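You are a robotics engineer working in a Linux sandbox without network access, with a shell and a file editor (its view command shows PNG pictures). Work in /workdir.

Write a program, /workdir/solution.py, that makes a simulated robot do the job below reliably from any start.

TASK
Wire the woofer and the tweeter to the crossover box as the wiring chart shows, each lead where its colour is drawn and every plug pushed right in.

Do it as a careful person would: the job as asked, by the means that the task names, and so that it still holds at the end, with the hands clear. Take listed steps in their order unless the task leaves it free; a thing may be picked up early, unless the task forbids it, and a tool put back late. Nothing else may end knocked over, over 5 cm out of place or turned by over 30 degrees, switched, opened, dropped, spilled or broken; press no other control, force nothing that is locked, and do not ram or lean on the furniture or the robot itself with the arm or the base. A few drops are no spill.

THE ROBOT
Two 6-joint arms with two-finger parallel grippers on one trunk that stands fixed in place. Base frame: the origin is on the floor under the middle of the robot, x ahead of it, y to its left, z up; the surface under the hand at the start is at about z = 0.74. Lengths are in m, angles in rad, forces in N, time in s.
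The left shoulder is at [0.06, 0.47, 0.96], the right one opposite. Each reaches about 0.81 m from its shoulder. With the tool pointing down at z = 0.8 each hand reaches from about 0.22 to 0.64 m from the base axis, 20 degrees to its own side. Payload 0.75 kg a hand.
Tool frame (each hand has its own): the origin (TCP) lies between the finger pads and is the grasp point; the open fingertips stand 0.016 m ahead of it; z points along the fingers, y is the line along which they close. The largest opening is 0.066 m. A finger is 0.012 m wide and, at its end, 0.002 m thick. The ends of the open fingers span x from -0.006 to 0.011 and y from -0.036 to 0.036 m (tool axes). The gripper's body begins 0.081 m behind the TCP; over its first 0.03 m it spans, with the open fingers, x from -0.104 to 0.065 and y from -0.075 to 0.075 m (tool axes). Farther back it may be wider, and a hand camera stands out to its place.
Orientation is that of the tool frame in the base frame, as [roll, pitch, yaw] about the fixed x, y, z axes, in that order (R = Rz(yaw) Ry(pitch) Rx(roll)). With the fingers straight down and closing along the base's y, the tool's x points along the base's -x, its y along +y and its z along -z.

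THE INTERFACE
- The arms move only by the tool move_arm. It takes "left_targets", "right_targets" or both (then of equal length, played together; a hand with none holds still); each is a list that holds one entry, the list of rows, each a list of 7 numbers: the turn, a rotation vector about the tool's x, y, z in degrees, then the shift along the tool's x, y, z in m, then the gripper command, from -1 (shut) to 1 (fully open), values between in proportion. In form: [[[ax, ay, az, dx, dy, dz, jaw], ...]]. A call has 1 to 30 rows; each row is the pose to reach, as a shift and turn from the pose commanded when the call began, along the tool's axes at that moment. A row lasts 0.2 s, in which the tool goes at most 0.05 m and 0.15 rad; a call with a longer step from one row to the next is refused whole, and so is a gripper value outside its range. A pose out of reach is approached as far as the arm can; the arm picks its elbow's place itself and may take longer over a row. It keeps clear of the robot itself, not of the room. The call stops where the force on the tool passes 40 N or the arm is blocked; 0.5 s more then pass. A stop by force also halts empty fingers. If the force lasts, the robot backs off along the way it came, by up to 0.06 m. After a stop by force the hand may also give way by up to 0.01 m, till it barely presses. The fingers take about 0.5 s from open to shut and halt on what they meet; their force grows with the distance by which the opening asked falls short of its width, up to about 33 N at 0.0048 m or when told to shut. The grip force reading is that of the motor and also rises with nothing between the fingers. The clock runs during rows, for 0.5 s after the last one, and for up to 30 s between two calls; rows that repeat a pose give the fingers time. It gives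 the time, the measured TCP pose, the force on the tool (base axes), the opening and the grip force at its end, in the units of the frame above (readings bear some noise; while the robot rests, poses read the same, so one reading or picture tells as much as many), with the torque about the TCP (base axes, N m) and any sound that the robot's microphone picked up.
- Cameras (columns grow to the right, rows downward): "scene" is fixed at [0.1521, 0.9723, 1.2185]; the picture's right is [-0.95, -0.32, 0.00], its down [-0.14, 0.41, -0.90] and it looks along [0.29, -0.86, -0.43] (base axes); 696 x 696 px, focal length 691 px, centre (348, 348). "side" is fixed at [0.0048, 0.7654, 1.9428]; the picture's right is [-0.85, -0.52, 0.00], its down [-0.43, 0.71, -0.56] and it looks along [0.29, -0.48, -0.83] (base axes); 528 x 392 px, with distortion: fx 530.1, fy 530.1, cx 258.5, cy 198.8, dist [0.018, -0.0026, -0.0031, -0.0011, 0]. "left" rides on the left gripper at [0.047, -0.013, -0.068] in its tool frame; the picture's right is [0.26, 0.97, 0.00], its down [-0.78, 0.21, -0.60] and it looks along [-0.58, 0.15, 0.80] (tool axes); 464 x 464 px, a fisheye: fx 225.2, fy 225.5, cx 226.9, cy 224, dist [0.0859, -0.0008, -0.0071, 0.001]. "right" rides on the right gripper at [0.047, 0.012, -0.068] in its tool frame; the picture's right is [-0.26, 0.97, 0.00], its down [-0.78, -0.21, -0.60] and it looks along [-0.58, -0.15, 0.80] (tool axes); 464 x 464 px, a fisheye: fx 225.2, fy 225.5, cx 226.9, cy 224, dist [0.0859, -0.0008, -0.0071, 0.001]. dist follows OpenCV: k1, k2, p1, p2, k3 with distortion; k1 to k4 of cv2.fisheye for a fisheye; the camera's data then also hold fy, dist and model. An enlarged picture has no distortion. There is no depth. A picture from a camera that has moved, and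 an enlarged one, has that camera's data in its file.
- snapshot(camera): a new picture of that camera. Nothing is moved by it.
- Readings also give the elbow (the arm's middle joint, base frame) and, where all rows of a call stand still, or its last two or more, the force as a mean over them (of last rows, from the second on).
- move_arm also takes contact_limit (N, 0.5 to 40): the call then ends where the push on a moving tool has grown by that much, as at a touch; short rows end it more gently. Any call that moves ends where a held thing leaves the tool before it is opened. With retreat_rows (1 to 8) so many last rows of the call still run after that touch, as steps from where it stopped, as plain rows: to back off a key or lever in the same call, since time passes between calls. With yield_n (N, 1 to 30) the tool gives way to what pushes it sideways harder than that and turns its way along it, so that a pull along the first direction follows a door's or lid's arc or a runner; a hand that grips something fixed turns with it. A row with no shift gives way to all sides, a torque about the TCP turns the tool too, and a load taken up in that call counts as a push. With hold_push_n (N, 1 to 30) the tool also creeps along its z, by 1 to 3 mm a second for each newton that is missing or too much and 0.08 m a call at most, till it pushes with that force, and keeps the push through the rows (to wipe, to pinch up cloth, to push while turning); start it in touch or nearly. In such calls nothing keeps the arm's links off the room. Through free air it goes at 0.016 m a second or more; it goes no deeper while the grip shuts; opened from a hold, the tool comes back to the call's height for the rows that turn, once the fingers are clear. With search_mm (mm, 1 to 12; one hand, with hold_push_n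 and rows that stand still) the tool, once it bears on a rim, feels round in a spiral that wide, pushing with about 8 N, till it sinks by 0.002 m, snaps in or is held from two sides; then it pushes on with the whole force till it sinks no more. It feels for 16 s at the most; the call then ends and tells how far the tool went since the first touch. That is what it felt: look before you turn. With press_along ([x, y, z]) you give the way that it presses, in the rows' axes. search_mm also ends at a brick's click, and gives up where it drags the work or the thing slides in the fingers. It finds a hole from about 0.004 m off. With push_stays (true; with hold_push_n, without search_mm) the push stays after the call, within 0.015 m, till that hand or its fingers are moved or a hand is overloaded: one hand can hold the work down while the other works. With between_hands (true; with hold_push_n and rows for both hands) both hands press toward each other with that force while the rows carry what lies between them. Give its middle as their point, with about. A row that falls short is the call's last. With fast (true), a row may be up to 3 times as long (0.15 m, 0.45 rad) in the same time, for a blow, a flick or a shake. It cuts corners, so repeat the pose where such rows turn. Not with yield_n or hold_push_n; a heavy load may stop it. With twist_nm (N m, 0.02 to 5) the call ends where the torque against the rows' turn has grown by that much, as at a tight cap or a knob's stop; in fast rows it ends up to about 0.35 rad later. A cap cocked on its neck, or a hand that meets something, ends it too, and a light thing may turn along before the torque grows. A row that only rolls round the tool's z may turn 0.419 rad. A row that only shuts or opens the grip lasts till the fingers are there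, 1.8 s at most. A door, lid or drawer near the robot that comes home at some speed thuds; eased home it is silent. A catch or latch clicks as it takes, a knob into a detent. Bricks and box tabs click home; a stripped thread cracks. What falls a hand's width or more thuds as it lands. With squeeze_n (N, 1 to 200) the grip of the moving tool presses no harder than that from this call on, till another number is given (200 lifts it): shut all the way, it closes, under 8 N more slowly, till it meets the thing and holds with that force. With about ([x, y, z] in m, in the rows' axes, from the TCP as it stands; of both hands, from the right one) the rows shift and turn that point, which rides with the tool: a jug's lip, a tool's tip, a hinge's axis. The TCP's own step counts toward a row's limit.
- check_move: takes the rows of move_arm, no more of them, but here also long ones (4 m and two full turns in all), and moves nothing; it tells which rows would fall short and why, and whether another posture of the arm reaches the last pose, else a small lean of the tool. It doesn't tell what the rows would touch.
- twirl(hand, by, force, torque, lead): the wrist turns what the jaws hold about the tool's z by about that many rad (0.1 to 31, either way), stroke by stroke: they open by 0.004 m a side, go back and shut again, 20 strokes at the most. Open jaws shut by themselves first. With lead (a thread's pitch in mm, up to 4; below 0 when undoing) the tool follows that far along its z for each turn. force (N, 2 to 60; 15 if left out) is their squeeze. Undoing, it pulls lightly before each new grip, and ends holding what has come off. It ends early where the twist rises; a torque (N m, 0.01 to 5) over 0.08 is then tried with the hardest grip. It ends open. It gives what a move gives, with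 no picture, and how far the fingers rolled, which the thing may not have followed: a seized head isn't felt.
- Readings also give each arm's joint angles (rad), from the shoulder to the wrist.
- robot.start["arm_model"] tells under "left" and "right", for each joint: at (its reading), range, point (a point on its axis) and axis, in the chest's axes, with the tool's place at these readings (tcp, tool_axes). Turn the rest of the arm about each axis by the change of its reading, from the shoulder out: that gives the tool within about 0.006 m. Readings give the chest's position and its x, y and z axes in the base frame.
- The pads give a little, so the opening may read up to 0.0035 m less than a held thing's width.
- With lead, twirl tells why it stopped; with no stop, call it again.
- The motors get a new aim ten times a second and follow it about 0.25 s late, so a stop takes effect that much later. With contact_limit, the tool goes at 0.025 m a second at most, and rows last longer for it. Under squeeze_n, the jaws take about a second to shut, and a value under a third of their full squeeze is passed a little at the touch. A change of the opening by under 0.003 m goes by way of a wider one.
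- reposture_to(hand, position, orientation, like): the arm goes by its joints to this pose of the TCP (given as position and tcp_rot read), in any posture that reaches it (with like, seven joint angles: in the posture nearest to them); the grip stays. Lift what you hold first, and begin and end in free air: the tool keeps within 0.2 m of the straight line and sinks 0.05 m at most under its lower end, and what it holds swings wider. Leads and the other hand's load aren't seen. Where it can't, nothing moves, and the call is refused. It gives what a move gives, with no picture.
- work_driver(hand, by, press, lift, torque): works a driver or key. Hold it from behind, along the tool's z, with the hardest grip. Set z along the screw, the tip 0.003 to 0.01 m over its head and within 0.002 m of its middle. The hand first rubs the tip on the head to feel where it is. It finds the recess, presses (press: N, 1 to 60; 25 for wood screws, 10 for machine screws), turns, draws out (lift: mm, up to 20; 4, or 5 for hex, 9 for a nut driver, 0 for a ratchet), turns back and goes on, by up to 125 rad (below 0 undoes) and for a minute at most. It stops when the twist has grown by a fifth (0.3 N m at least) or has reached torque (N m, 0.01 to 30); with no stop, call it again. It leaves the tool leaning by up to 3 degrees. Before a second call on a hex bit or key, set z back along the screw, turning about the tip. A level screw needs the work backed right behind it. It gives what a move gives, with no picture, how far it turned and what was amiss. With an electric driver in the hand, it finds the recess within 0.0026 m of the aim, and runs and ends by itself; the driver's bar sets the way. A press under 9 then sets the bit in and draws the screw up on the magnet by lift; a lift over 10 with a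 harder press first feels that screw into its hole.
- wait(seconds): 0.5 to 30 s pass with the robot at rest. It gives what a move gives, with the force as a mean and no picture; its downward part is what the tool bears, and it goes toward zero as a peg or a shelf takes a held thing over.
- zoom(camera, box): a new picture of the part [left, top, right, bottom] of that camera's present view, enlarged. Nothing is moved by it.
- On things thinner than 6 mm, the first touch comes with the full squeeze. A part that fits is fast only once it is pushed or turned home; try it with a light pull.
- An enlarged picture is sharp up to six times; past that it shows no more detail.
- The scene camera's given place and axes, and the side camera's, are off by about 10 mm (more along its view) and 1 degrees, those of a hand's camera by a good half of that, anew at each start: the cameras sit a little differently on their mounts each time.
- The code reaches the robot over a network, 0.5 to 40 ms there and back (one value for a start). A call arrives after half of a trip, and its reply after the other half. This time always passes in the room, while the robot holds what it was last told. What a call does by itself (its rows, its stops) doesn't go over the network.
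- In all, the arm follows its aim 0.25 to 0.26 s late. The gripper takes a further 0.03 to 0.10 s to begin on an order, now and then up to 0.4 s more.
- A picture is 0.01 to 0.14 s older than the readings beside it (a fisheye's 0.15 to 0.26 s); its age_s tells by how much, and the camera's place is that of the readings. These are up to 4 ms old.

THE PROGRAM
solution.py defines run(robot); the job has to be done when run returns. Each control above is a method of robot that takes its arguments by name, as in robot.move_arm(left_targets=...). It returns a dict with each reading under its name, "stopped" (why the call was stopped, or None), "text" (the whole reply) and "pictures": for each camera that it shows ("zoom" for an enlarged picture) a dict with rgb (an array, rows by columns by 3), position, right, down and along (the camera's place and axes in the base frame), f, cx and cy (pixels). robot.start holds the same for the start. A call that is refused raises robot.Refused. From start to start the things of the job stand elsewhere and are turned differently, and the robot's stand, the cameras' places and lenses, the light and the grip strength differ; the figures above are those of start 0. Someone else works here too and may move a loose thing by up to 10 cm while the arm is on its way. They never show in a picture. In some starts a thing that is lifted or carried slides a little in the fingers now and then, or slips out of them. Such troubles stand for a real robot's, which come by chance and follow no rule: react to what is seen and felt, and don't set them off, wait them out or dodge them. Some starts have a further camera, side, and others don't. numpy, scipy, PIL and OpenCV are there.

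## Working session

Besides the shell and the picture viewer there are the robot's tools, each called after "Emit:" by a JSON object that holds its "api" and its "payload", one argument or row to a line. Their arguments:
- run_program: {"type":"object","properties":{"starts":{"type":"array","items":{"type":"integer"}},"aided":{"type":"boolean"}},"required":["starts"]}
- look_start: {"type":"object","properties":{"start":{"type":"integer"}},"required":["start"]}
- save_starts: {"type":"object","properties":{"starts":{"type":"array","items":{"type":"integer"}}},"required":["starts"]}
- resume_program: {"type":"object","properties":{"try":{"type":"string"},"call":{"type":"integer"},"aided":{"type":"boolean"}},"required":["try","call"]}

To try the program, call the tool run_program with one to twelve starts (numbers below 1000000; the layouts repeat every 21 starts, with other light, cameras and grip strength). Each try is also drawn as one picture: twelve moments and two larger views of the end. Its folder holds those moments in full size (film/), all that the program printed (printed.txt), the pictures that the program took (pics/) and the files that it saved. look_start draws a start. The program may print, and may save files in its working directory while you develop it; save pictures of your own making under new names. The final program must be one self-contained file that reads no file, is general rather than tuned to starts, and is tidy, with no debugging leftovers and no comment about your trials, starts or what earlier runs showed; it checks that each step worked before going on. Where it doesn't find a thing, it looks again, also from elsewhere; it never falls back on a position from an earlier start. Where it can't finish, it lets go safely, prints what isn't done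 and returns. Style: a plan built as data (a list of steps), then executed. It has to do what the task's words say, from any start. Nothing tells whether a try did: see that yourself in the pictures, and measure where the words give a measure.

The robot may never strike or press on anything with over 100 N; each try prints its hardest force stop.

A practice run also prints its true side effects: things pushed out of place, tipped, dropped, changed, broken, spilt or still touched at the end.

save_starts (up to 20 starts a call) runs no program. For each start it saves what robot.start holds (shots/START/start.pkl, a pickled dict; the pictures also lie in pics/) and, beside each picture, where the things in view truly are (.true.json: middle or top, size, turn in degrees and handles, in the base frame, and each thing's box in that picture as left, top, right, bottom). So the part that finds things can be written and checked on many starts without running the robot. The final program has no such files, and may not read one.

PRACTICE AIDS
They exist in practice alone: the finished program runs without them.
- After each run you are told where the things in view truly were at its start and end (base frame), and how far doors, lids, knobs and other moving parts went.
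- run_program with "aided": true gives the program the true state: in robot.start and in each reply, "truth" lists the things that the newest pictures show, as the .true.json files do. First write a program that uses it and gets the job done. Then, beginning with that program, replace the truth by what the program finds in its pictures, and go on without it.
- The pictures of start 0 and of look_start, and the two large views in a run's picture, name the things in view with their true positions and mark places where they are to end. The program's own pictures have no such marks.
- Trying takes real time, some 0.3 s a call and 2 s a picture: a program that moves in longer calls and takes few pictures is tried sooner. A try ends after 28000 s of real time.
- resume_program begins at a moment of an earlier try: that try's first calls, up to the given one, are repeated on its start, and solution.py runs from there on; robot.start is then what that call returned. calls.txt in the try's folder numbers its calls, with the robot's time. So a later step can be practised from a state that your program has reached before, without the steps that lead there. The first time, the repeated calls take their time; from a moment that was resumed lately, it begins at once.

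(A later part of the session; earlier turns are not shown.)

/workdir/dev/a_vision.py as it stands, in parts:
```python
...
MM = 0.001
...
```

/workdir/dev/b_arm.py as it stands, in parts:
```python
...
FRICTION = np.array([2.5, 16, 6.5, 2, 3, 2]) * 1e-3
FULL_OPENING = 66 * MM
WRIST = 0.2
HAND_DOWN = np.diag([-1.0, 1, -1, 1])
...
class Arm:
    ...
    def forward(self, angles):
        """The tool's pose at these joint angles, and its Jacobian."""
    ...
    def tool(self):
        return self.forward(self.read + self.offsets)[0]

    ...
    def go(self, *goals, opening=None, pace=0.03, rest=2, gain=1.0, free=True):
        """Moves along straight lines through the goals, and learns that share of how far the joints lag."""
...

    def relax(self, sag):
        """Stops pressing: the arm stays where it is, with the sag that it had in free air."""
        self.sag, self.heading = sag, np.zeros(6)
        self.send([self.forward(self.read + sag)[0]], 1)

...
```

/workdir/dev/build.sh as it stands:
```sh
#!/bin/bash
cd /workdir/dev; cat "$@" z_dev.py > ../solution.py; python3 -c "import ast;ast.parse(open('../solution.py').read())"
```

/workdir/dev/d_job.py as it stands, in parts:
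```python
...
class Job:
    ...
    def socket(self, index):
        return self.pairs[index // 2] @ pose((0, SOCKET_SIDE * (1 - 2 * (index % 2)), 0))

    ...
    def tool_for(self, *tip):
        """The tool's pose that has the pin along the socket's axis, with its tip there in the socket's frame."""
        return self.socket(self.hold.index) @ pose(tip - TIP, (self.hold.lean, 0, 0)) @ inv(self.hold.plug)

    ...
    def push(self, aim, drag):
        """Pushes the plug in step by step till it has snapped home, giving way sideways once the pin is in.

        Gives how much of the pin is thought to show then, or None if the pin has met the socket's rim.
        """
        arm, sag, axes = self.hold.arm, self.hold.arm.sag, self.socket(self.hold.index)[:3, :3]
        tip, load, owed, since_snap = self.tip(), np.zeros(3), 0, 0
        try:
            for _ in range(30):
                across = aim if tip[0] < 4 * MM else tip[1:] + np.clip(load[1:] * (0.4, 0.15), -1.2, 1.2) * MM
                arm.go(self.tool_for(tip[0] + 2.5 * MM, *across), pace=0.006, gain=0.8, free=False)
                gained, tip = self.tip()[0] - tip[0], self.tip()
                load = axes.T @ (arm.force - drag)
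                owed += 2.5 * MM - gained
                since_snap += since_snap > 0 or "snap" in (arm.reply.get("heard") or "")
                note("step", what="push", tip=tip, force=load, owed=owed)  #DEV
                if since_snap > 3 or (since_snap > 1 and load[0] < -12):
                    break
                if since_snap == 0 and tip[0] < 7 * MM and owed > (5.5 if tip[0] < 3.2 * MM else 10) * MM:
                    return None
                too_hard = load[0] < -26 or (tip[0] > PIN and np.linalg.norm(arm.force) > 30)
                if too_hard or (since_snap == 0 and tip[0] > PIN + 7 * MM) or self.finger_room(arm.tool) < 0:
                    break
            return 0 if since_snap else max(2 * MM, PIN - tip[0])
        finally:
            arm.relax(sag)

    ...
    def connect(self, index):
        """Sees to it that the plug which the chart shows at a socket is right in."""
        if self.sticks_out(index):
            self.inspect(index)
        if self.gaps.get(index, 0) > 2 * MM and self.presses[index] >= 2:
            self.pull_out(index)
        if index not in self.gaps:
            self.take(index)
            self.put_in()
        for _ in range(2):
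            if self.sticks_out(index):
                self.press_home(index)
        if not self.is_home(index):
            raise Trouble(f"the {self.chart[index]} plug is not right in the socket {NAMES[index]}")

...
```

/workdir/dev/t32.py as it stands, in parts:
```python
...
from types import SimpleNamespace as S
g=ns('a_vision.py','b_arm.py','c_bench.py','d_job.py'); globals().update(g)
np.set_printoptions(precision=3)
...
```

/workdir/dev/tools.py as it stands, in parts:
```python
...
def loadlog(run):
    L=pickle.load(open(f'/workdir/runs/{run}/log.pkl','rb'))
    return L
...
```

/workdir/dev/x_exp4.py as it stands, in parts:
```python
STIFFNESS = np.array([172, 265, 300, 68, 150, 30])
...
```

Emit:
{"api": "run_program", "payload": {
  "starts": [59,54,49,57],
  "aided": true
}}

```text
start 59: the program ran to its end; ended at 1368 s after 1050 calls; force stops 0; side effects: none; picture: runs/019_start59/film.png
truly, at the start (base frame, m): red test lead middle [0.293, 0.222, 0.743]; red plug middle [0.373, 0.304, 0.746], turned -65.0 degrees; red plug middle [0.407, 0.232, 0.746], turned -65.0 degrees; black test lead middle [0.358, 0.101, 0.743]; black plug middle [0.452, 0.166, 0.746], turned -76.0 degrees; black plug middle [0.472, 0.089, 0.746], turned -76.0 degrees; yellow test lead middle [0.317, -0.056, 0.743]; yellow plug middle [0.423, -0.011, 0.746], turned -87.0 degrees; yellow plug middle [0.427, -0.09, 0.746], turned -87.0 degrees; blue test lead middle [0.308, -0.203, 0.743]; blue plug middle [0.422, -0.212, 0.746], turned -115.0 degrees; blue plug middle [0.389, -0.285, 0.746], turned -115.0 degrees; tweeter test box middle [0.584, -0.221, 0.784], turned -90.0 degrees; crossover box middle [0.6, 0.035, 0.782], turned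 -90.0 degrees; woofer test box middle [0.593, 0.276, 0.784], turned -89.0 degrees
truly, at the end (base frame, m): red test lead middle [0.41, 0.209, 0.761]; red plug middle [0.507, 0.3, 0.78], turned -88.0 degrees; red plug middle [0.514, 0.125, 0.78], turned -90.0 degrees; black test lead middle [0.412, 0.158, 0.759]; black plug middle [0.508, 0.248, 0.78], turned -89.0 degrees; black plug middle [0.515, 0.073, 0.78], turned -90.0 degrees; yellow test lead middle [0.418, -0.123, 0.762]; yellow plug middle [0.515, -0.004, 0.78], turned -90.0 degrees; yellow plug middle [0.498, -0.247, 0.78], turned -90.0 degrees; blue test lead middle [0.403, -0.121, 0.76]; blue plug middle [0.515, -0.055, 0.78], turned -90.0 degrees; blue plug middle [0.498, -0.195, 0.78], turned -90.0 degrees; thumb nut middle [0.36, -0.535, 0.747], turned -90.0 degrees; grey coil middle [0.44, -0.525, 0.749], turned -65.0 degrees; thumb nut middle [0.39, -0.61, 0.747], turned -90.0 degrees; thumb nut middle [0.46, -0.61, 0.747], turned -90.0 degrees
All eight plugs are right in.

start 54: the program ran to its end; ended at 1361 s after 1033 calls; force stops 0; side effects: none; picture: runs/019_start54/film.png
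truly, at the start (base frame, m): red test lead middle [0.257, 0.286, 0.743]; red plug middle [0.371, 0.278, 0.746], turned -114.0 degrees; red plug middle [0.338, 0.205, 0.746], turned -114.0 degrees; black test lead middle [0.246, 0.054, 0.744]; black plug middle [0.343, 0.114, 0.746], turned -78.0 degrees; black plug middle [0.359, 0.037, 0.746], turned -79.0 degrees; yellow test lead middle [0.256, -0.032, 0.744]; yellow plug middle [0.367, -0.051, 0.746], turned -117.0 degrees; yellow plug middle [0.332, -0.12, 0.746], turned -121.0 degrees; blue test lead middle [0.287, -0.18, 0.743]; blue plug middle [0.401, -0.194, 0.746], turned -117.0 degrees; blue plug middle [0.364, -0.265, 0.746], turned -117.0 degrees; crossover box middle [0.534, -0.027, 0.782], turned -93.0 degrees; tweeter test box middle [0.547, -0.264, 0.784], turned -90.0 degrees; woofer test box middle [0.523, 0.225, 0.784], turned -93.0 degrees
truly, at the end (base frame, m): red test lead middle [0.348, 0.161, 0.76]; red plug middle [0.438, 0.255, 0.78], turned -92.0 degrees; red plug middle [0.454, 0.067, 0.78], turned -94.0 degrees; black test lead middle [0.379, 0.066, 0.772]; black plug middle [0.436, 0.203, 0.78], turned -91.0 degrees; black plug middle [0.451, 0.015, 0.78], turned -93.0 degrees; yellow test lead middle [0.375, -0.149, 0.781]; yellow plug middle [0.446, -0.061, 0.78], turned -94.0 degrees; yellow plug middle [0.461, -0.29, 0.78], turned -90.0 degrees; blue test lead middle [0.352, -0.175, 0.757]; blue plug middle [0.443, -0.113, 0.78], turned -94.0 degrees; blue plug middle [0.461, -0.238, 0.78], turned -90.0 degrees; thumb nut middle [0.31, -0.585, 0.747], turned -90.0 degrees; grey coil middle [0.39, -0.575, 0.749], turned -65.0 degrees; new diaphragm middle [0.335, 0.605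, 0.748], turned -98.0 degrees; cream coil middle [0.485, -0.555, 0.753], turned -105.0 degrees
All eight plugs are right in.

start 49: the program ran to its end; ended at 2391 s after 1534 calls; force stops 0; side effects: none; picture: runs/019_start49/film.png
truly, at the start (base frame, m): red test lead middle [0.333, 0.431, 0.743]; red plug middle [0.448, 0.436, 0.746], turned -108.0 degrees; red plug middle [0.424, 0.36, 0.746], turned -108.0 degrees; black test lead middle [0.308, 0.213, 0.743]; black plug middle [0.423, 0.218, 0.746], turned -108.0 degrees; black plug middle [0.398, 0.142, 0.746], turned -108.0 degrees; yellow test lead middle [0.295, 0.07, 0.743]; yellow plug middle [0.409, 0.082, 0.746], turned -105.0 degrees; yellow plug middle [0.389, 0.005, 0.746], turned -104.0 degrees; blue test lead middle [0.295, -0.148, 0.743]; blue plug middle [0.41, -0.139, 0.746], turned -106.0 degrees; blue plug middle [0.388, -0.216, 0.746], turned -106.0 degrees; woofer test box middle [0.588, 0.325, 0.784], turned -98.0 degrees; crossover box middle [0.6, 0.085, 0.782], turned -90.0 degrees; tweeter test box middle [0.587, -0.155, 0.784], turned -99.0 degrees
truly, at the end (base frame, m): red test lead middle [0.38, 0.264, 0.763]; red plug middle [0.429, 0.377, 0.78], turned -95.0 degrees; red plug middle [0.514, 0.175, 0.78], turned -90.0 degrees; black test lead middle [0.381, 0.213, 0.758]; black plug middle [0.426, 0.325, 0.78], turned -95.0 degrees; black plug middle [0.514, 0.123, 0.78], turned -90.0 degrees; yellow test lead middle [0.4, -0.063, 0.762]; yellow plug middle [0.514, 0.047, 0.78], turned -90.0 degrees; yellow plug middle [0.465, -0.188, 0.78], turned -92.0 degrees; blue test lead middle [0.39, -0.05, 0.756]; blue plug middle [0.514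, -0.005, 0.78], turned -90.0 degrees; blue plug middle [0.467, -0.136, 0.78], turned -92.0 degrees; thumb nut middle [0.36, -0.485, 0.747], turned -90.0 degrees; grey coil middle [0.44, -0.475, 0.749], turned -65.0 degrees; thumb nut middle [0.39, -0.56, 0.747], turned -90.0 degrees; woofer test box middle [0.514, 0.343, 0.784], turned -95.0 degrees
the black plug in woofer -: slid
the red plug in woofer +: the left hand is held down
letting go: the left hand is held down
the red plug in woofer +: not all red plugs are in sight
the red plug in woofer +: not all red plugs are in sight
the red plug in woofer +: not all red plugs are in sight
the yellow plug in tweeter -: the right arm stopped in row 5 (right hand): the arm was blocked; the commanded pose is now the measured one
a look at woofer: the socket woofer + is not in sight
a look at woofer: the socket woofer + is not in sight
the red plug in woofer +: not all red plugs are in sight
the red plug in woofer +: not all red plugs are in sight
the red plug in woofer +: not all red plugs are in sight
the red plug in woofer +: not all red plugs are in sight
a look at woofer: the socket woofer + is not in sight
a look at woofer: the socket woofer + is not in sight
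the red plug in woofer +: not all red plugs are in sight
the red plug in woofer +: not all red plugs are in sight
the red plug in woofer +: not all red plugs are in sight
the red plug in woofer +: not all red plugs are in sight
a look at woofer: the socket woofer + is not in sight
a look at woofer: the socket woofer + is not in sight
Not done: the plugs for woofer +

start 57: the program ran to its end; ended at 1898 s after 1259 calls; force stops 0; side effects: none; picture: runs/019_start57/film.png
truly, at the start (base frame, m): red test lead middle [0.314, 0.176, 0.743]; red plug middle [0.406, 0.244, 0.746], turned -74.0 degrees; red plug middle [0.429, 0.168, 0.746], turned -74.0 degrees; black test lead middle [0.292, -0.039, 0.744]; black plug middle [0.38, 0.038, 0.746], turned -68.0 degrees; black plug middle [0.405, -0.039, 0.746], turned -70.0 degrees; yellow test lead middle [0.328, -0.123, 0.743]; yellow plug middle [0.442, -0.11, 0.746], turned -104.0 degrees; yellow plug middle [0.423, -0.188, 0.746], turned -104.0 degrees; blue test lead middle [0.332, -0.408, 0.743]; blue plug middle [0.427, -0.344, 0.746], turned -76.0 degrees; blue plug middle [0.446, -0.421, 0.746], turned -76.0 degrees; woofer test box middle [0.58, 0.182, 0.784], turned -90.0 degrees; crossover box middle [0.588, -0.054, 0.782], turned -87.0 degrees
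truly, at the end (base frame, m): red test lead middle [0.397, 0.116, 0.758]; red plug middle [0.494, 0.208, 0.78], turned -90.0 degrees; red plug middle [0.498, 0.032, 0.78], turned -87.0 degrees; black test lead middle [0.397, 0.065, 0.761]; black plug middle [0.494, 0.156, 0.78], turned -90.0 degrees; black plug middle [0.501, -0.02, 0.78], turned -87.0 degrees; yellow test lead middle [0.376, -0.186, 0.762]; yellow plug middle [0.505, -0.096, 0.78], turned -87.0 degrees; yellow plug middle [0.43, -0.315, 0.78], turned -104.0 degrees; blue test lead middle [0.374, -0.183, 0.76]; blue plug middle [0.507, -0.148, 0.78], turned -87.0 degrees; blue plug middle [0.442, -0.265, 0.78], turned -103.0 degrees; new diaphragm middle [0.385, 0.555, 0.748], turned -98.0 degrees; thumb nut middle [0.36, -0.635, 0.747], turned -90.0 degrees; tweeter test box middle [0.519, -0.31, 0.784], turned -104.0 degrees; grey coil middle [0.44, -0.625, 0.749], turned -65.0 degrees
the black plug in woofer -: the black plug is not where it lay
the blue plug in tweeter +: the right hand is held down
letting go: the right arm stopped in row 9 (right hand): the held thing left the tool; the commanded pose is now the measured one
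the blue plug in tweeter +: not all blue plugs are in sight
the blue plug in tweeter +: not all blue plugs are in sight
the blue plug in tweeter +: not all blue plugs are in sight
All eight plugs are right in.
```

```bash
cd /workdir/dev; cat > t33.py <<'E'
from tools import *
from collections import defaultdict
G=defaultdict(list)
for run in sorted(glob.glob('/workdir/runs/'+sys.argv[1]+'_*')):
    name=os.path.basename(run); L=loadlog(name); seq=[]; first=None
    def flush():
        global seq
        if seq:
            S=np.array([s[1:] for s in seq]); k=np.flatnonzero(S[:,6]); snap=len(k)>0; k=k[0] if snap else len(S)
            if S[-1,0]>7 and S[0,0]<4 and k>1:
                j=np.argmin(S[:k,3])
                G[seq[0][0]].append((snap,S[j,3],abs(S[j,4]),S[j,5],S[:k,2].min(),S[:k,2].max(),np.abs(S[:k,1]).max(),S[k-1,7],k))
        seq=[]
    for e in L:
        if e['kind']=='send': r=e['reply']
        if e['kind']=='step' and e['what']=='push': seq.append((e.get('style','-'),*(e['tip']*1000),*e['force'],'snap' in (r.get('heard') or ''),e['owed']*1000))
        elif e['kind'] in('fit','trial','step'): flush()
np.set_printoptions(precision=1)
for k in sorted(G):
    A=np.array(G[k]); print(k,len(A),'no snap',int((A[:,0]==0).sum()))
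    for j,n in enumerate(['Fx','|Fy|','Fz','zmin','zmax','|y|','owed','steps'],1): print('   ',n,np.percentile(A[:,j],[0,10,50,90,100]))
E
python3 t33.py 019
```

```text
A 28 no snap 0
    Fx [-22.1 -19.9 -12.9  -9.1  -8.5]
    |Fy| [ 0.   0.8  3.3  8.7 12.3]
    Fz [2.3 3.6 4.8 6.7 7.2]
    zmin [-3.3 -1.8 -0.5 -0.2 -0.2]
    zmax [-0.1  0.3  0.5  1.   1.2]
    |y| [0.3 0.5 0.7 1.4 2.2]
    owed [ 5.5  6.8 11.9 24.  27.8]
    steps [ 8.  10.  11.5 17.3 20. ]
B 30 no snap 2
    Fx [-24.1 -14.9 -10.8  -8.8  -7.6]
    |Fy| [ 0.7  1.5  2.7  4.1 14.3]
    Fz [ 1.3  1.7  2.7  5.3 12.6]
    zmin [-5.7 -1.2 -0.3 -0.   0.2]
    zmax [-0.1  0.2  0.5  0.9  1.8]
    |y| [0.3 0.4 0.7 1.1 1.6]
    owed [ 3.4  3.8  6.1 13.6 16.9]
    steps [ 8.   8.   9.  12.2 18. ]
C 58 no snap 1
    Fx [-23.1 -11.6 -10.   -8.8  -8. ]
    |Fy| [ 0.2  0.4  1.8  4.  10.7]
    Fz [-2.  -0.1  1.5  2.7  9.9]
    zmin [-9.2 -0.6 -0.2  0.1  0.3]
    zmax [-0.   0.2  0.5  1.2  1.7]
    |y| [0.2 0.4 0.6 1.  3.8]
    owed [ 2.1  3.8  5.2  8.3 22.3]
    steps [ 8.  8.  9. 10. 19.]
D 28 no snap 0
    Fx [-15.2 -11.1 -10.1  -8.7  -8.3]
    |Fy| [0.2 0.8 2.2 4.7 5.1]
    Fz [-2.9 -0.5  1.1  2.9  3.8]
    zmin [-1.  -0.7 -0.4 -0.1  0. ]
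    zmax [0.2 0.3 0.7 1.  1.1]
    |y| [0.3 0.4 0.7 1.  2. ]
    owed [ 2.2  3.6  5.2  7.1 10.1]
    steps [ 8.  8.  9. 10. 10.]
```

```bash
cd /workdir/dev; python3 tl.py 019_start49 | head -70; python3 tl.py 019_start57 | grep -n -B12 -A12 TROUBLE | sed -n '1,200p' | tail -50
```

```text
0 t=0 the hand cameras
4 t=8 the boxes
33 t=55 the chart
35 t=60 the leads
41 t=85 the black plug in woofer -
    43 hold left cost 0.10 lean -0 pitch 16 skew 0 op 25 at [421. 216.] -19
    59-74 run->[-3.2  0.1  0.7] push n=12 end [18.   0.  -0.3] F [-15.   1.   6.] minFx -15 owed 8.8
    81-102 run->[-2.2  1.1 -0.7] push n=18 end [28.4 -0.9 -5.6] F [-22.   1.   8.] minFx -23 owed 14.4
    108 TROUBLE the black plug in woofer -: slid
    110 lay [423. 316. 786.] -> [428. 316.]
116 t=196 the black plug in woofer -
    118 hold left cost 0.11 lean -0 pitch 16 skew 0 op 25 at [420. 313.] 10
    136-150 run->[-1.8  0.4  0.4] push n=11 end [18.   0.5 -0.3] F [-16.   0.   2.] minFx -16 owed 7.7
    155 gap 1  0.87 [ 0.1  0.3  0.   4.2 -0.   0.4]
155 t=250 the black plug in LOW -
    157 hold left cost 0.10 lean -0 pitch 16 skew 0 op 25 at [404. 158.] -50
    161 follow  black 0.70 [ 0.5  0.8 -0.7  2.8  0.7 -0.6]
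    175-188 run->[-2.2  0.2  1.1] push n=10 end [17.9  0.   0.2] F [-7. -0. -0.] minFx -10 owed 4.9
    195-209 run->[-1.8 -0.6  0. ] push n=11 end [17.   0.2  0.1] F [-10.   1.  -1.] minFx -10 owed 8.7
    216-223 run->[-2.1 -0.5 -0.2] push n=4 end [ 1.4 -0.5 -0.6] F [-6.  1.  4.] minFx -6 owed 6.6
    230-249 run->[-0.3 -0.1  0.1] push n=16 end [16.9 -0.   0. ] F [-15.   2.   4.] minFx -18 owed 22.7
    257-272 run->[-2.5  1.2  0.2] push n=12 end [17.7 -0.2 -0.2] F [-15.   1.   6.] minFx -15 owed 9.8
    277 gap 3  0.85 [-0.   0.2 -0.  32.6  0.   0.4]
277 t=410 the red plug in LOW +
    279 hold left cost 0.34 lean -0 pitch 16 skew 0 op 25 at [422. 357.] -18
    295-308 run->[-2.3  0.4  0.7] push n=10 end [16.5  0.2  0.2] F [-10.   1.  -1.] minFx -11 owed 6.2
    315-327 run->[-2.3 -0.2  1. ] push n=9 end [16.   0.3  0.2] F [-8. -0.  0.] minFx -9 owed 4.2
    334-349 run->[-1.   0.2  0.2] push n=12 end [17.8  0.2  0. ] F [-11.   2.   3.] minFx -11 owed 11.2
    356-368 run->[-2.   1.6  0.1] push n=9 end [16.7  0.3  0.2] F [-10.   3.   1.] minFx -10 owed 3.8
    376-390 run->[-2.6  0.1  1. ] push n=11 end [17.6  0.1 -0.1] F [-14.   2.   2.] minFx -14 owed 7.3
    395 gap 2  0.98 [ 0.1 -0.   0.   0.2  0.1  0.3]
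395 t=559 the red plug in woofer +
    399 hold left cost 0.09 lean -0 pitch 16 skew 0 op 25 at [444. 389.] 58
    415-427 run->[-2.4 -0.2 -0.3] push n=9 end [16.1  0.1  0.5] F [-10.  -1.  -3.] minFx -11 owed 3.9
    431 pair 0  0.04 [ 4.  -7.3  2.  -0.   0.  -0.1]
    433 TROUBLE the red plug in woofer +: the left hand is held down
    438 TROUBLE letting go: the left hand is held down
438 t=619 the red plug in woofer +
    477 TROUBLE the red plug in woofer +: not all red plugs are in sight
479 t=702 the red plug in woofer +
    519 TROUBLE the red plug in woofer +: not all red plugs are in sight
521 t=786 the red plug in woofer +
    561 TROUBLE the red plug in woofer +: not all red plugs are in sight
563 t=870 the blue plug in HIGH -
    565 hold right cost 0.42 lean 20 pitch 21 skew 0 op 25 at [ 406. -141.] -16
    581-595 run->[-2.2 -0.2  0.6] push n=11 end [18.1  0.3  0.2] F [-13.  -4.   2.] minFx -13 owed 7.2
    602-613 run->[-0.7 -0.3  0.7] push n=8 end [ 7.   2.1 -4.7] F [-11.  -6.   3.] minFx -11 owed 12.3
    620-633 run->[-2.   1.   0.7] push n=10 end [17.3  0.6  0.4] F [-12.  -6.   1.] minFx -12 owed 5.7
    640-654 run->[-2.2 -0.5  1. ] push n=11 end [17.9  0.2  0.5] F [-10.  -0.  -0.] minFx -10 owed 7.4
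    662-676 run->[-1.8 -0.8  1.1] push n=11 end [18.3 -0.2 -0.2] F [-14.  -1.   1.] minFx -14 owed 7.4
    681 gap 5  0.98 [-0.1  0.2  0.   6.2  0.1 -0.2]
681 t=1021 the yellow plug in tweeter -
    683 hold right cost 0.11 lean 0 pitch 16 skew 0 op 25 at [387.   2.] -14
    701-725 run->[-1.9  0.6  0.9] push n=21 end [21.6  1.3 -2.2] F [-21.  -7.   5.] minFx -22 owed 29.0
    732-746 run->[-2.2  0.9 -0.3] push n=11 end [17.8  0.3 -0.5] F [-9. -1.  1.] minFx -11 owed 7.6
    753-775 run->[-0.8  1.2  2.5] push n=19 end [24.5  3.8 -9.2] F [-23. -11.  10.] minFx -23 owed 22.3
    782-796 run->[-1.7 -0.1  0.8] push n=11 end [17.7  0.5  1. ] F [-12.   0.  -1.] minFx -15 owed 8.2
    799 STOP stopped in row 5 (right hand): the arm was blocked; the commanded pose is now the measured one
    799 TROUBLE the yellow plug in tweeter -: the right arm stopped in row 5 (right hand): the arm was blocked; the commanded pose is now the measured one
    801 lay [ 414. -172.  801.] -> [ 448. -142.]
807 t=1187 the yellow plug in tweeter -
    809 hold right cost 0.09 lean 0 pitch 16 skew 0 op 25 at [ 449. -141.] -10
    822 pair 7  0.10 [ 6.  -8.  -2.5 -0.1 -0.1  0.3]
    829-844 run->[-2.   0.4  0.5] push n=12 end [19.6 -0.1  1.5] F [-15.  -2.   3.] minFx -15 owed 8.4
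    849 gap 7  1.00 [ 0.1  0.1  0.   1.2  0.1 -0.5]
849 t=1239 the yellow plug in HIGH +
    854 hold left cost 0.40 lean -10 pitch 21 skew -12 op 25 at [420.  43.] 53
    872-885 run->[-1.3 -0.1  0.7] push n=10 end [16.  -0.1  0.1] F [-11.   2.  -0.] minFx -12 owed 7.7
    892-899 run->[-2.4  0.3  1.1] push n=4 end [ 1.2 -1.4 -0.8] F [-8.  5.  3.] minFx -8 owed 6.4
    906-919 run->[-2.6 -0.2 -0.1] push n=10 end [17.3 -0.1 -0. ] F [-10.   3.  -0.] minFx -10 owed 5.1
24-    304 follow  black 0.63 [-4.8 -0.5  0.6  0.7  0.2 -1.9]
25-    306 follow  black 0.50 [ 3.8 -6.1  1.1  2.1 -9.5 -4.1]
26:    306 TROUBLE the black plug in woofer -: the black plug is not where it lay
27-308 t=465 the black plug in woofer -
28-    310 hold left cost 0.00 lean 0 pitch 3 skew 0 op 25 at [375.  33.] 17
29-    319 lay [330.  21. 784.] -> [440. 111.]
30-    326 hold left cost 0.09 lean -0 pitch 16 skew 0 op 25 at [438. 113.] -19
31-    342-355 run->[-1.7  0.3  0.1] push n=10 end [18.4  0.2  0. ] F [-9. -1. -0.] minFx -11 owed 4.9
32-    362-375 run->[-3.1  0.1  1. ] push n=10 end [17.8  0.1  0.3] F [-10.   6.  -1.] minFx -10 owed 4.0
33-    382-396 run->[-1.6 -1.4  0.3] push n=11 end [17.4  0.  -0.1] F [-9.  2.  2.] minFx -10 owed 8.5
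34-    403-416 run->[-1.8 -0.  -1.1] push n=10 end [17.9  0.2 -0.5] F [-9.  1.  1.] minFx -11 owed 5.3
35-    424-438 run->[-2.7 -1.3 -0. ] push n=11 end [18.8  0.8  0.2] F [-13.   1.   2.] minFx -13 owed 6.0
36-    443 gap 1  0.85 [ -0.2   0.2   0.1 -10.9  -0.1   0.7]
37-443 t=644 the black plug in LOW -
38-    447 hold left cost 0.54 lean -20 pitch 26 skew 0 op 25 at [410. -21.] -50
--
54-    695 hold right cost 0.31 lean 0 pitch 16 skew -12 op 25 at [ 425. -346.] 13
55-    711-724 run->[-1.5 -0.1  0.2] push n=10 end [15.8  0.4 -0.6] F [-9. -0.  0.] minFx -9 owed 7.6
56-    731-744 run->[-2.   0.4  1.6] push n=10 end [16.7  0.5 -0.1] F [-12.  -2.   2.] minFx -12 owed 6.2
57-    751-763 run->[-0.7  0.6  1.3] push n=9 end [15.6  0.7 -0.5] F [-8. -1.  0.] minFx -10 owed 6.2
58-    770-785 run->[-2.1  1.4  1.4] push n=12 end [15.8  0.7 -0.7] F [-9. -0.  3.] minFx -11 owed 12.1
59-    793-807 run->[-2.9  0.5  1.2] push n=11 end [16.9  0.5 -0.4] F [-12.  -2.   1.] minFx -12 owed 7.7
60-    812 gap 5  0.97 [ 0.  -0.   0.   0.3  0.  -0.3]
61-812 t=1120 the blue plug in tweeter +
62-    816 hold right cost 0.09 lean 0 pitch 16 skew 0 op 25 at [ 438. -365.] -54
63-    832-845 run->[-3.4 -0.4  0.2] push n=10 end [16.2  0.5 -0.2] F [-9.  2.  1.] minFx -11 owed 5.4
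64-    849 pair 6  0.07 [ 2.5 -1.  -2.  -0.1 -0.   0.1]
65-    851 pair 6  0.33 [ 13.  -36.4   0.5  -0.   -0.   -8.1]
66:    853 TROUBLE the blue plug in tweeter +: the right hand is held down
67-    854 lay [ 444. -286.  840.] -> [ 445. -286.]
68-    855 STOP stopped in row 9 (right hand): the held thing left the tool; the commanded pose is now the measured 
69:    857 TROUBLE letting go: the right arm stopped in row 9 (right hand): the held thing left the tool; the commanded pose is now the measured one
70-857 t=1185 the blue plug in tweeter +
71:    1008 TROUBLE the blue plug in tweeter +: not all blue plugs are in sight
72-1010 t=1505 the blue plug in tweeter +
73:    1050 TROUBLE the blue plug in tweeter +: not all blue plugs are in sight
74-1052 t=1589 the blue plug in tweeter +
75:    1092 TROUBLE the blue plug in tweeter +: not all blue plugs are in sight
76-1094 t=1670 the yellow plug in tweeter -
77-    1097 hold right cost 0.09 lean 0 pitch 16 skew 0 op 25 at [ 425. -187.] -22
78-    1110 pair 7  0.05 [-7.4 -3.6 -2.4  0.  -0.   0.3]
79-    1112 pair 7  0.14 [ 42.7 -11.3   0.    0.   -0.    4.1]
80-    1119-1131 run->[-2.1  0.1  1. ] push n=9 end [16.3  0.4 -0. ] F [-8.  1. -2.] minFx -9 owed 4.1
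81-    1135 pair 7  0.11 [-7.9 -3.1  1.6 -0.  -0.   1.1]
82-    1140-1152 run->[-2.5  0.1 -1.2] push n=9 end [15.   0.8 -0.5] F [-10.  -2.   0.] minFx -10 owed 5.0
83-    1156 pair 7  0.68 [-0.   0.3 -0.6 -0.   0.1 -0.2]
84-    1159-1171 run->[-1.8 -0.3 -0. ] push n=9 end [16.5  0.4  0.1] F [-8. -2.  3.] minFx -9 owed 4.2
85-    1175 pair 7  0.68 [ 0.   0.4  0.2 -0.   0.1 -0. ]
86-    1178-1190 run->[-1.5  0.9  0.9] push n=9 end [15.7  0.2 -0.3] F [-9. -1.  3.] minFx -9 owed 5.4
87-    1198-1212 run->[-2.8  1.5  0.8] push n=11 end [17.5  0.3 -0.6] F [-17.  -2.   7.] minFx -17 owed 7.2Exception ignored on flushing sys.stdout:
BrokenPipeError: [Errno 32] Broken pipe
```

```bash
cd /workdir/dev; cat > t34.py <<'E'
"""things that jump between two looks, far from the hands"""
from tools import *
for run in sorted(glob.glob('/workdir/runs/'+sys.argv[1]+'_*')):
    name=os.path.basename(run)
    try: L=loadlog(name)
    except Exception: continue
    last={}; path=[]; touched=False
    for e in L:
        T=e['start'].get('truth') if e['kind']=='start' else e.get('truth') if e['kind'] in('look','end') else None
        if e['kind']=='send':
            r=e['reply']; path.append((e['call'],np.array(r[e['side']+'_position'])))
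        if not T: continue
        by={}
        for t in T: by.setdefault(t['name'],[]).append(np.array(t['centre']))
        for n,P in by.items():
            if 'lead' in n or n in('thumb nut',): continue
            if n in last:
                c0,Q=last[n]
                if len(Q)>=len(P) and (len(Q)==2 or 'plug' not in n):
                    for p in P:
                        d=[np.linalg.norm(p-q) for q in Q]; q=Q[int(np.argmin(d))]
                        low=[x for c,x in path if c>c0 and x[2]<0.83]
                        near=min([np.linalg.norm(x[:2]-q[:2]) for x in low],default=9)
                        if min(d)>0.015 and (near>0.3 or 'box' in n and min(d)>0.025): print(name,c0,e['call'],n,q,p,round(near,2))
                if len(P)>=len(Q) or 'plug' not in n: last[n]=(e['call'],P)
            else: last[n]=(e['call'],P)
E
python3 t34.py '01[0-8]' | head -50
```

```text
012_start0 0 2 black plug [0.46 0.17 0.8 ] [0.47 0.17 0.84] 9
013_start0 0 2 black plug [0.46 0.17 0.8 ] [0.47 0.17 0.84] 9
014_start0 43 46 red plug [0.46 0.41 0.75] [0.49 0.39 0.85] 9
014_start0 79 82 black plug [0.39 0.27 0.8 ] [0.49 0.34 0.85] 9
014_start0 235 238 black plug [0.44 0.21 0.79] [0.47 0.17 0.85] 9
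014_start0 495 498 red plug [0.51 0.39 0.78] [0.47 0.23 0.85] 9
014_start0 544 547 yellow plug [0.44 0.1  0.8 ] [0.47 0.1  0.86] 9
014_start0 585 588 blue plug [ 0.36 -0.07  0.75] [ 0.37 -0.03  0.75] 9
014_start0 585 588 blue plug [ 0.36 -0.14  0.79] [ 0.49 -0.1   0.86] 9
014_start0 624 627 yellow plug [0.44 0.03 0.79] [ 0.5  -0.15  0.86] 9
014_start0 666 669 blue plug [ 0.36 -0.02  0.79] [0.47 0.04 0.86] 9
014_start1 53 56 red plug [0.4  0.24 0.79] [0.45 0.26 0.85] 9
014_start1 103 106 red plug [0.42 0.17 0.79] [0.44 0.08 0.85] 9
014_start1 103 106 black plug [0.43 0.2  0.75] [0.45 0.19 0.75] 9
014_start1 103 106 black plug [0.41 0.12 0.75] [0.44 0.11 0.75] 9
014_start1 166 169 black plug [0.45 0.19 0.8 ] [0.45 0.2  0.85] 9
014_start1 166 169 black plug [0.44 0.1  0.75] [0.43 0.08 0.75] 9
014_start1 385 388 yellow plug [ 0.39 -0.05  0.79] [ 0.45 -0.05  0.85] 9
014_start1 430 433 blue plug [ 0.36 -0.23  0.8 ] [ 0.45 -0.1   0.85] 9
014_start1 470 473 blue plug [ 0.4  -0.29  0.8 ] [ 0.43 -0.24  0.85] 9
014_start1 513 516 yellow plug [ 0.42 -0.12  0.8 ] [ 0.43 -0.29  0.85] 9
014_start1 604 607 black plug [0.43 0.1  0.79] [0.44 0.03 0.85] 9
014_start13 51 54 red plug [0.38 0.29 0.8 ] [0.48 0.3  0.85] 9
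014_start13 87 90 black plug [0.4  0.11 0.79] [0.49 0.25 0.85] 9
014_start13 87 90 black plug [0.43 0.06 0.75] [0.48 0.05 0.75] 9
014_start13 87 90 yellow plug [ 0.43 -0.02  0.75] [0.45 0.03 0.75] 9
014_start13 87 90 blue plug [ 0.36 -0.08  0.75] [ 0.36 -0.04  0.75] 9
014_start13 261 264 red plug [0.41 0.23 0.8 ] [0.48 0.11 0.85] 9
014_start13 314 317 black plug [0.47 0.05 0.79] [0.48 0.06 0.85] 9
014_start13 314 317 yellow plug [0.46 0.07 0.75] [0.47 0.09 0.75] 9
014_start13 424 427 blue plug [ 0.37 -0.15  0.79] [ 0.47 -0.19  0.85] 9
014_start13 494 497 yellow plug [0.48 0.09 0.77] [ 0.48 -0.02  0.85] 9
014_start13 537 540 yellow plug [ 0.45 -0.1   0.79] [ 0.48 -0.24  0.86] 9
014_start13 537 540 blue plug [ 0.49 -0.19  0.78] [ 0.43 -0.14  0.75] 9
014_start13 576 579 blue plug [ 0.44 -0.14  0.8 ] [ 0.49 -0.07  0.85] 9
014_start6 65 68 red plug [0.43 0.38 0.8 ] [0.53 0.42 0.85] 9
014_start6 115 118 black plug [0.48 0.23 0.79] [0.53 0.36 0.85] 9
014_start6 188 191 red plug [0.47 0.32 0.79] [0.55 0.22 0.85] 9
014_start6 224 227 black plug [0.45 0.17 0.79] [0.55 0.17 0.85] 9
014_start6 385 388 yellow plug [0.47 0.05 0.8 ] [0.55 0.1  0.85] 9
014_start6 423 426 blue plug [ 0.47 -0.09  0.75] [ 0.5  -0.07  0.75] 9
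014_start6 423 426 blue plug [ 0.48 -0.17  0.79] [ 0.54 -0.1   0.85] 9
014_start6 461 464 blue plug [ 0.5  -0.07  0.79] [0.55 0.04 0.86] 9
014_start6 563 566 blue plug [ 0.5  -0.07  0.79] [0.55 0.04 0.85] 9
014_start6 616 619 yellow plug [ 0.47 -0.03  0.8 ] [ 0.54 -0.15  0.86] 9
015_start22 61 64 red plug [0.36 0.24 0.79] [0.45 0.25 0.85] 9
015_start22 102 105 red plug [0.39 0.17 0.79] [0.44 0.08 0.85] 9
015_start22 102 105 black plug [0.43 0.2  0.75] [0.44 0.19 0.75] 9
015_start22 143 146 black plug [0.41 0.19 0.79] [0.44 0.2  0.85] 9
015_start22 181 184 black plug [0.37 0.12 0.79] [0.44 0.03 0.85] 9Traceback (most recent call last):
  File "/workdir/dev/t34.py", line 24, in <module>
    if min(d)>0.015 and (near>0.3 or 'box' in n and min(d)>0.025): print(name,c0,e['call'],n,q,p,round(near,2))
                                                                   ~~~~~^^^^^^^^^^^^^^^^^^^^^^^^^^^^^^^^^^^^^^^
BrokenPipeError: [Errno 32] Broken pipe
```

```bash
cd /workdir/dev; sed -i "s/low=\[x for c,x in path if c>c0 and x\[2\]<0.83\]/low=[x for c,x in path if c>c0-3 and x[2]<0.87]/" t34.py; python3 t34.py '01[4-8]' > /workdir/tmp/o.txt; wc -l /workdir/tmp/o.txt; head -30 /workdir/tmp/o.txt; grep -h . /workdir/runs/018_start44/calls.txt | head -5
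```

```text
1 /workdir/tmp/o.txt
016_start27 456 462 yellow plug [ 0.54 -0.15  0.89] [ 0.61 -0.1   0.84] 9
1 2.7 s move_arm
2 2.7 s snapshot
3 8.1 s move_arm
4 8.1 s snapshot
5 11.7 s move_arm
```

```bash
cd /workdir/dev; cat > t35.py <<'E'
"""loose plugs that moved while no hand held anything or was low"""
from tools import *
n=0
for run in sorted(glob.glob('/workdir/runs/'+sys.argv[1]+'_*')):
    name=os.path.basename(run)
    try: L=loadlog(name)
    except Exception: continue
    last={}; busy=0
    for e in L:
        T=e['start'].get('truth') if e['kind']=='start' else e.get('truth') if e['kind'] in('look','end') else None
        if e['kind']=='send':
            r=e['reply']; s=e['side']
            if r[s+'_position'][2]<0.762 or 0.008<r[s+'_grip_width']<0.0145: busy=e['call']+1
        if not T: continue
        by={}
        for t in T: by.setdefault(t['name'],[]).append(np.array(t['centre']))
        for k,P in by.items():
            if 'lead' in k or k in('thumb nut',): continue
            if k in last:
                c0,Q=last[k]
                if c0>=busy and (len(Q)==2 or 'plug' not in k):
                    n+=1
                    for p in P:
                        d=[np.linalg.norm(p-q) for q in Q]; q=Q[int(np.argmin(d))]
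                        if min(d)>0.012: print(name,c0,e['call'],k,q,p)
            if len(P)==2 or 'plug' not in k: last[k]=(e['call'],P)
print(n)
E
python3 t35.py '01[4-9]' | tail -30
```

```text
016_start27 456 462 yellow plug [ 0.54 -0.15  0.89] [ 0.61 -0.1   0.84]
016_start38 364 368 blue plug [ 0.43 -0.21  0.75] [ 0.44 -0.21  0.75]
016_start38 427 431 blue plug [ 0.5  -0.07  0.81] [ 0.5  -0.08  0.75]
21439
```

```bash
cd /workdir/dev
python3 - <<'E'
s=open('b_arm.py').read()
s=s.replace('''FULL_OPENING = 66 * MM
''','''STIFFNESS = np.array([170, 265, 300, 70, 150, 30])
FULL_OPENING = 66 * MM
''')
s=s.replace('''    def relax(self, sag):''','''    def give_way(self, load):
        """Eases the joints' lead by as much as takes this load off the tool."""
        self.sag = self.sag + self.forward(self.read)[1][:3].T @ load / STIFFNESS

    def relax(self, sag):''')
open('b_arm.py','w').write(s)
s=open('d_job.py').read()
old=s[s.index("        arm, sag, axes = self.hold.arm, self.hold.arm.sag"):s.index("                gained, tip = self.tip()[0]")]
new='''        arm, axes = self.hold.arm, self.socket(self.hold.index)[:3, :3]
        sag, heading = arm.sag, arm.heading
        tip, load, owed, since_snap = self.tip(), np.zeros(3), 0, 0
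        try:
            for _ in range(30):
                entered = tip[0] > 4 * MM
                if entered and np.all(arm.heading[:3] == heading[:3]):
                    arm.give_way(axes @ (np.clip(load, -5, 5) * (0, 0.9, 1.3)))
                arm.go(self.tool_for(tip[0] + 2.5 * MM, *(tip[1:] if entered else aim)), pace=0.006, gain=0.8, free=False)
'''
s=s.replace(old,new)
s=s.replace("self.presses[index] >= 2:","self.presses[index] >= 4:")
open('d_job.py','w').write(s)
E
./build.sh a_vision.py b_arm.py c_bench.py d_job.py
```

```text
(no output)
```

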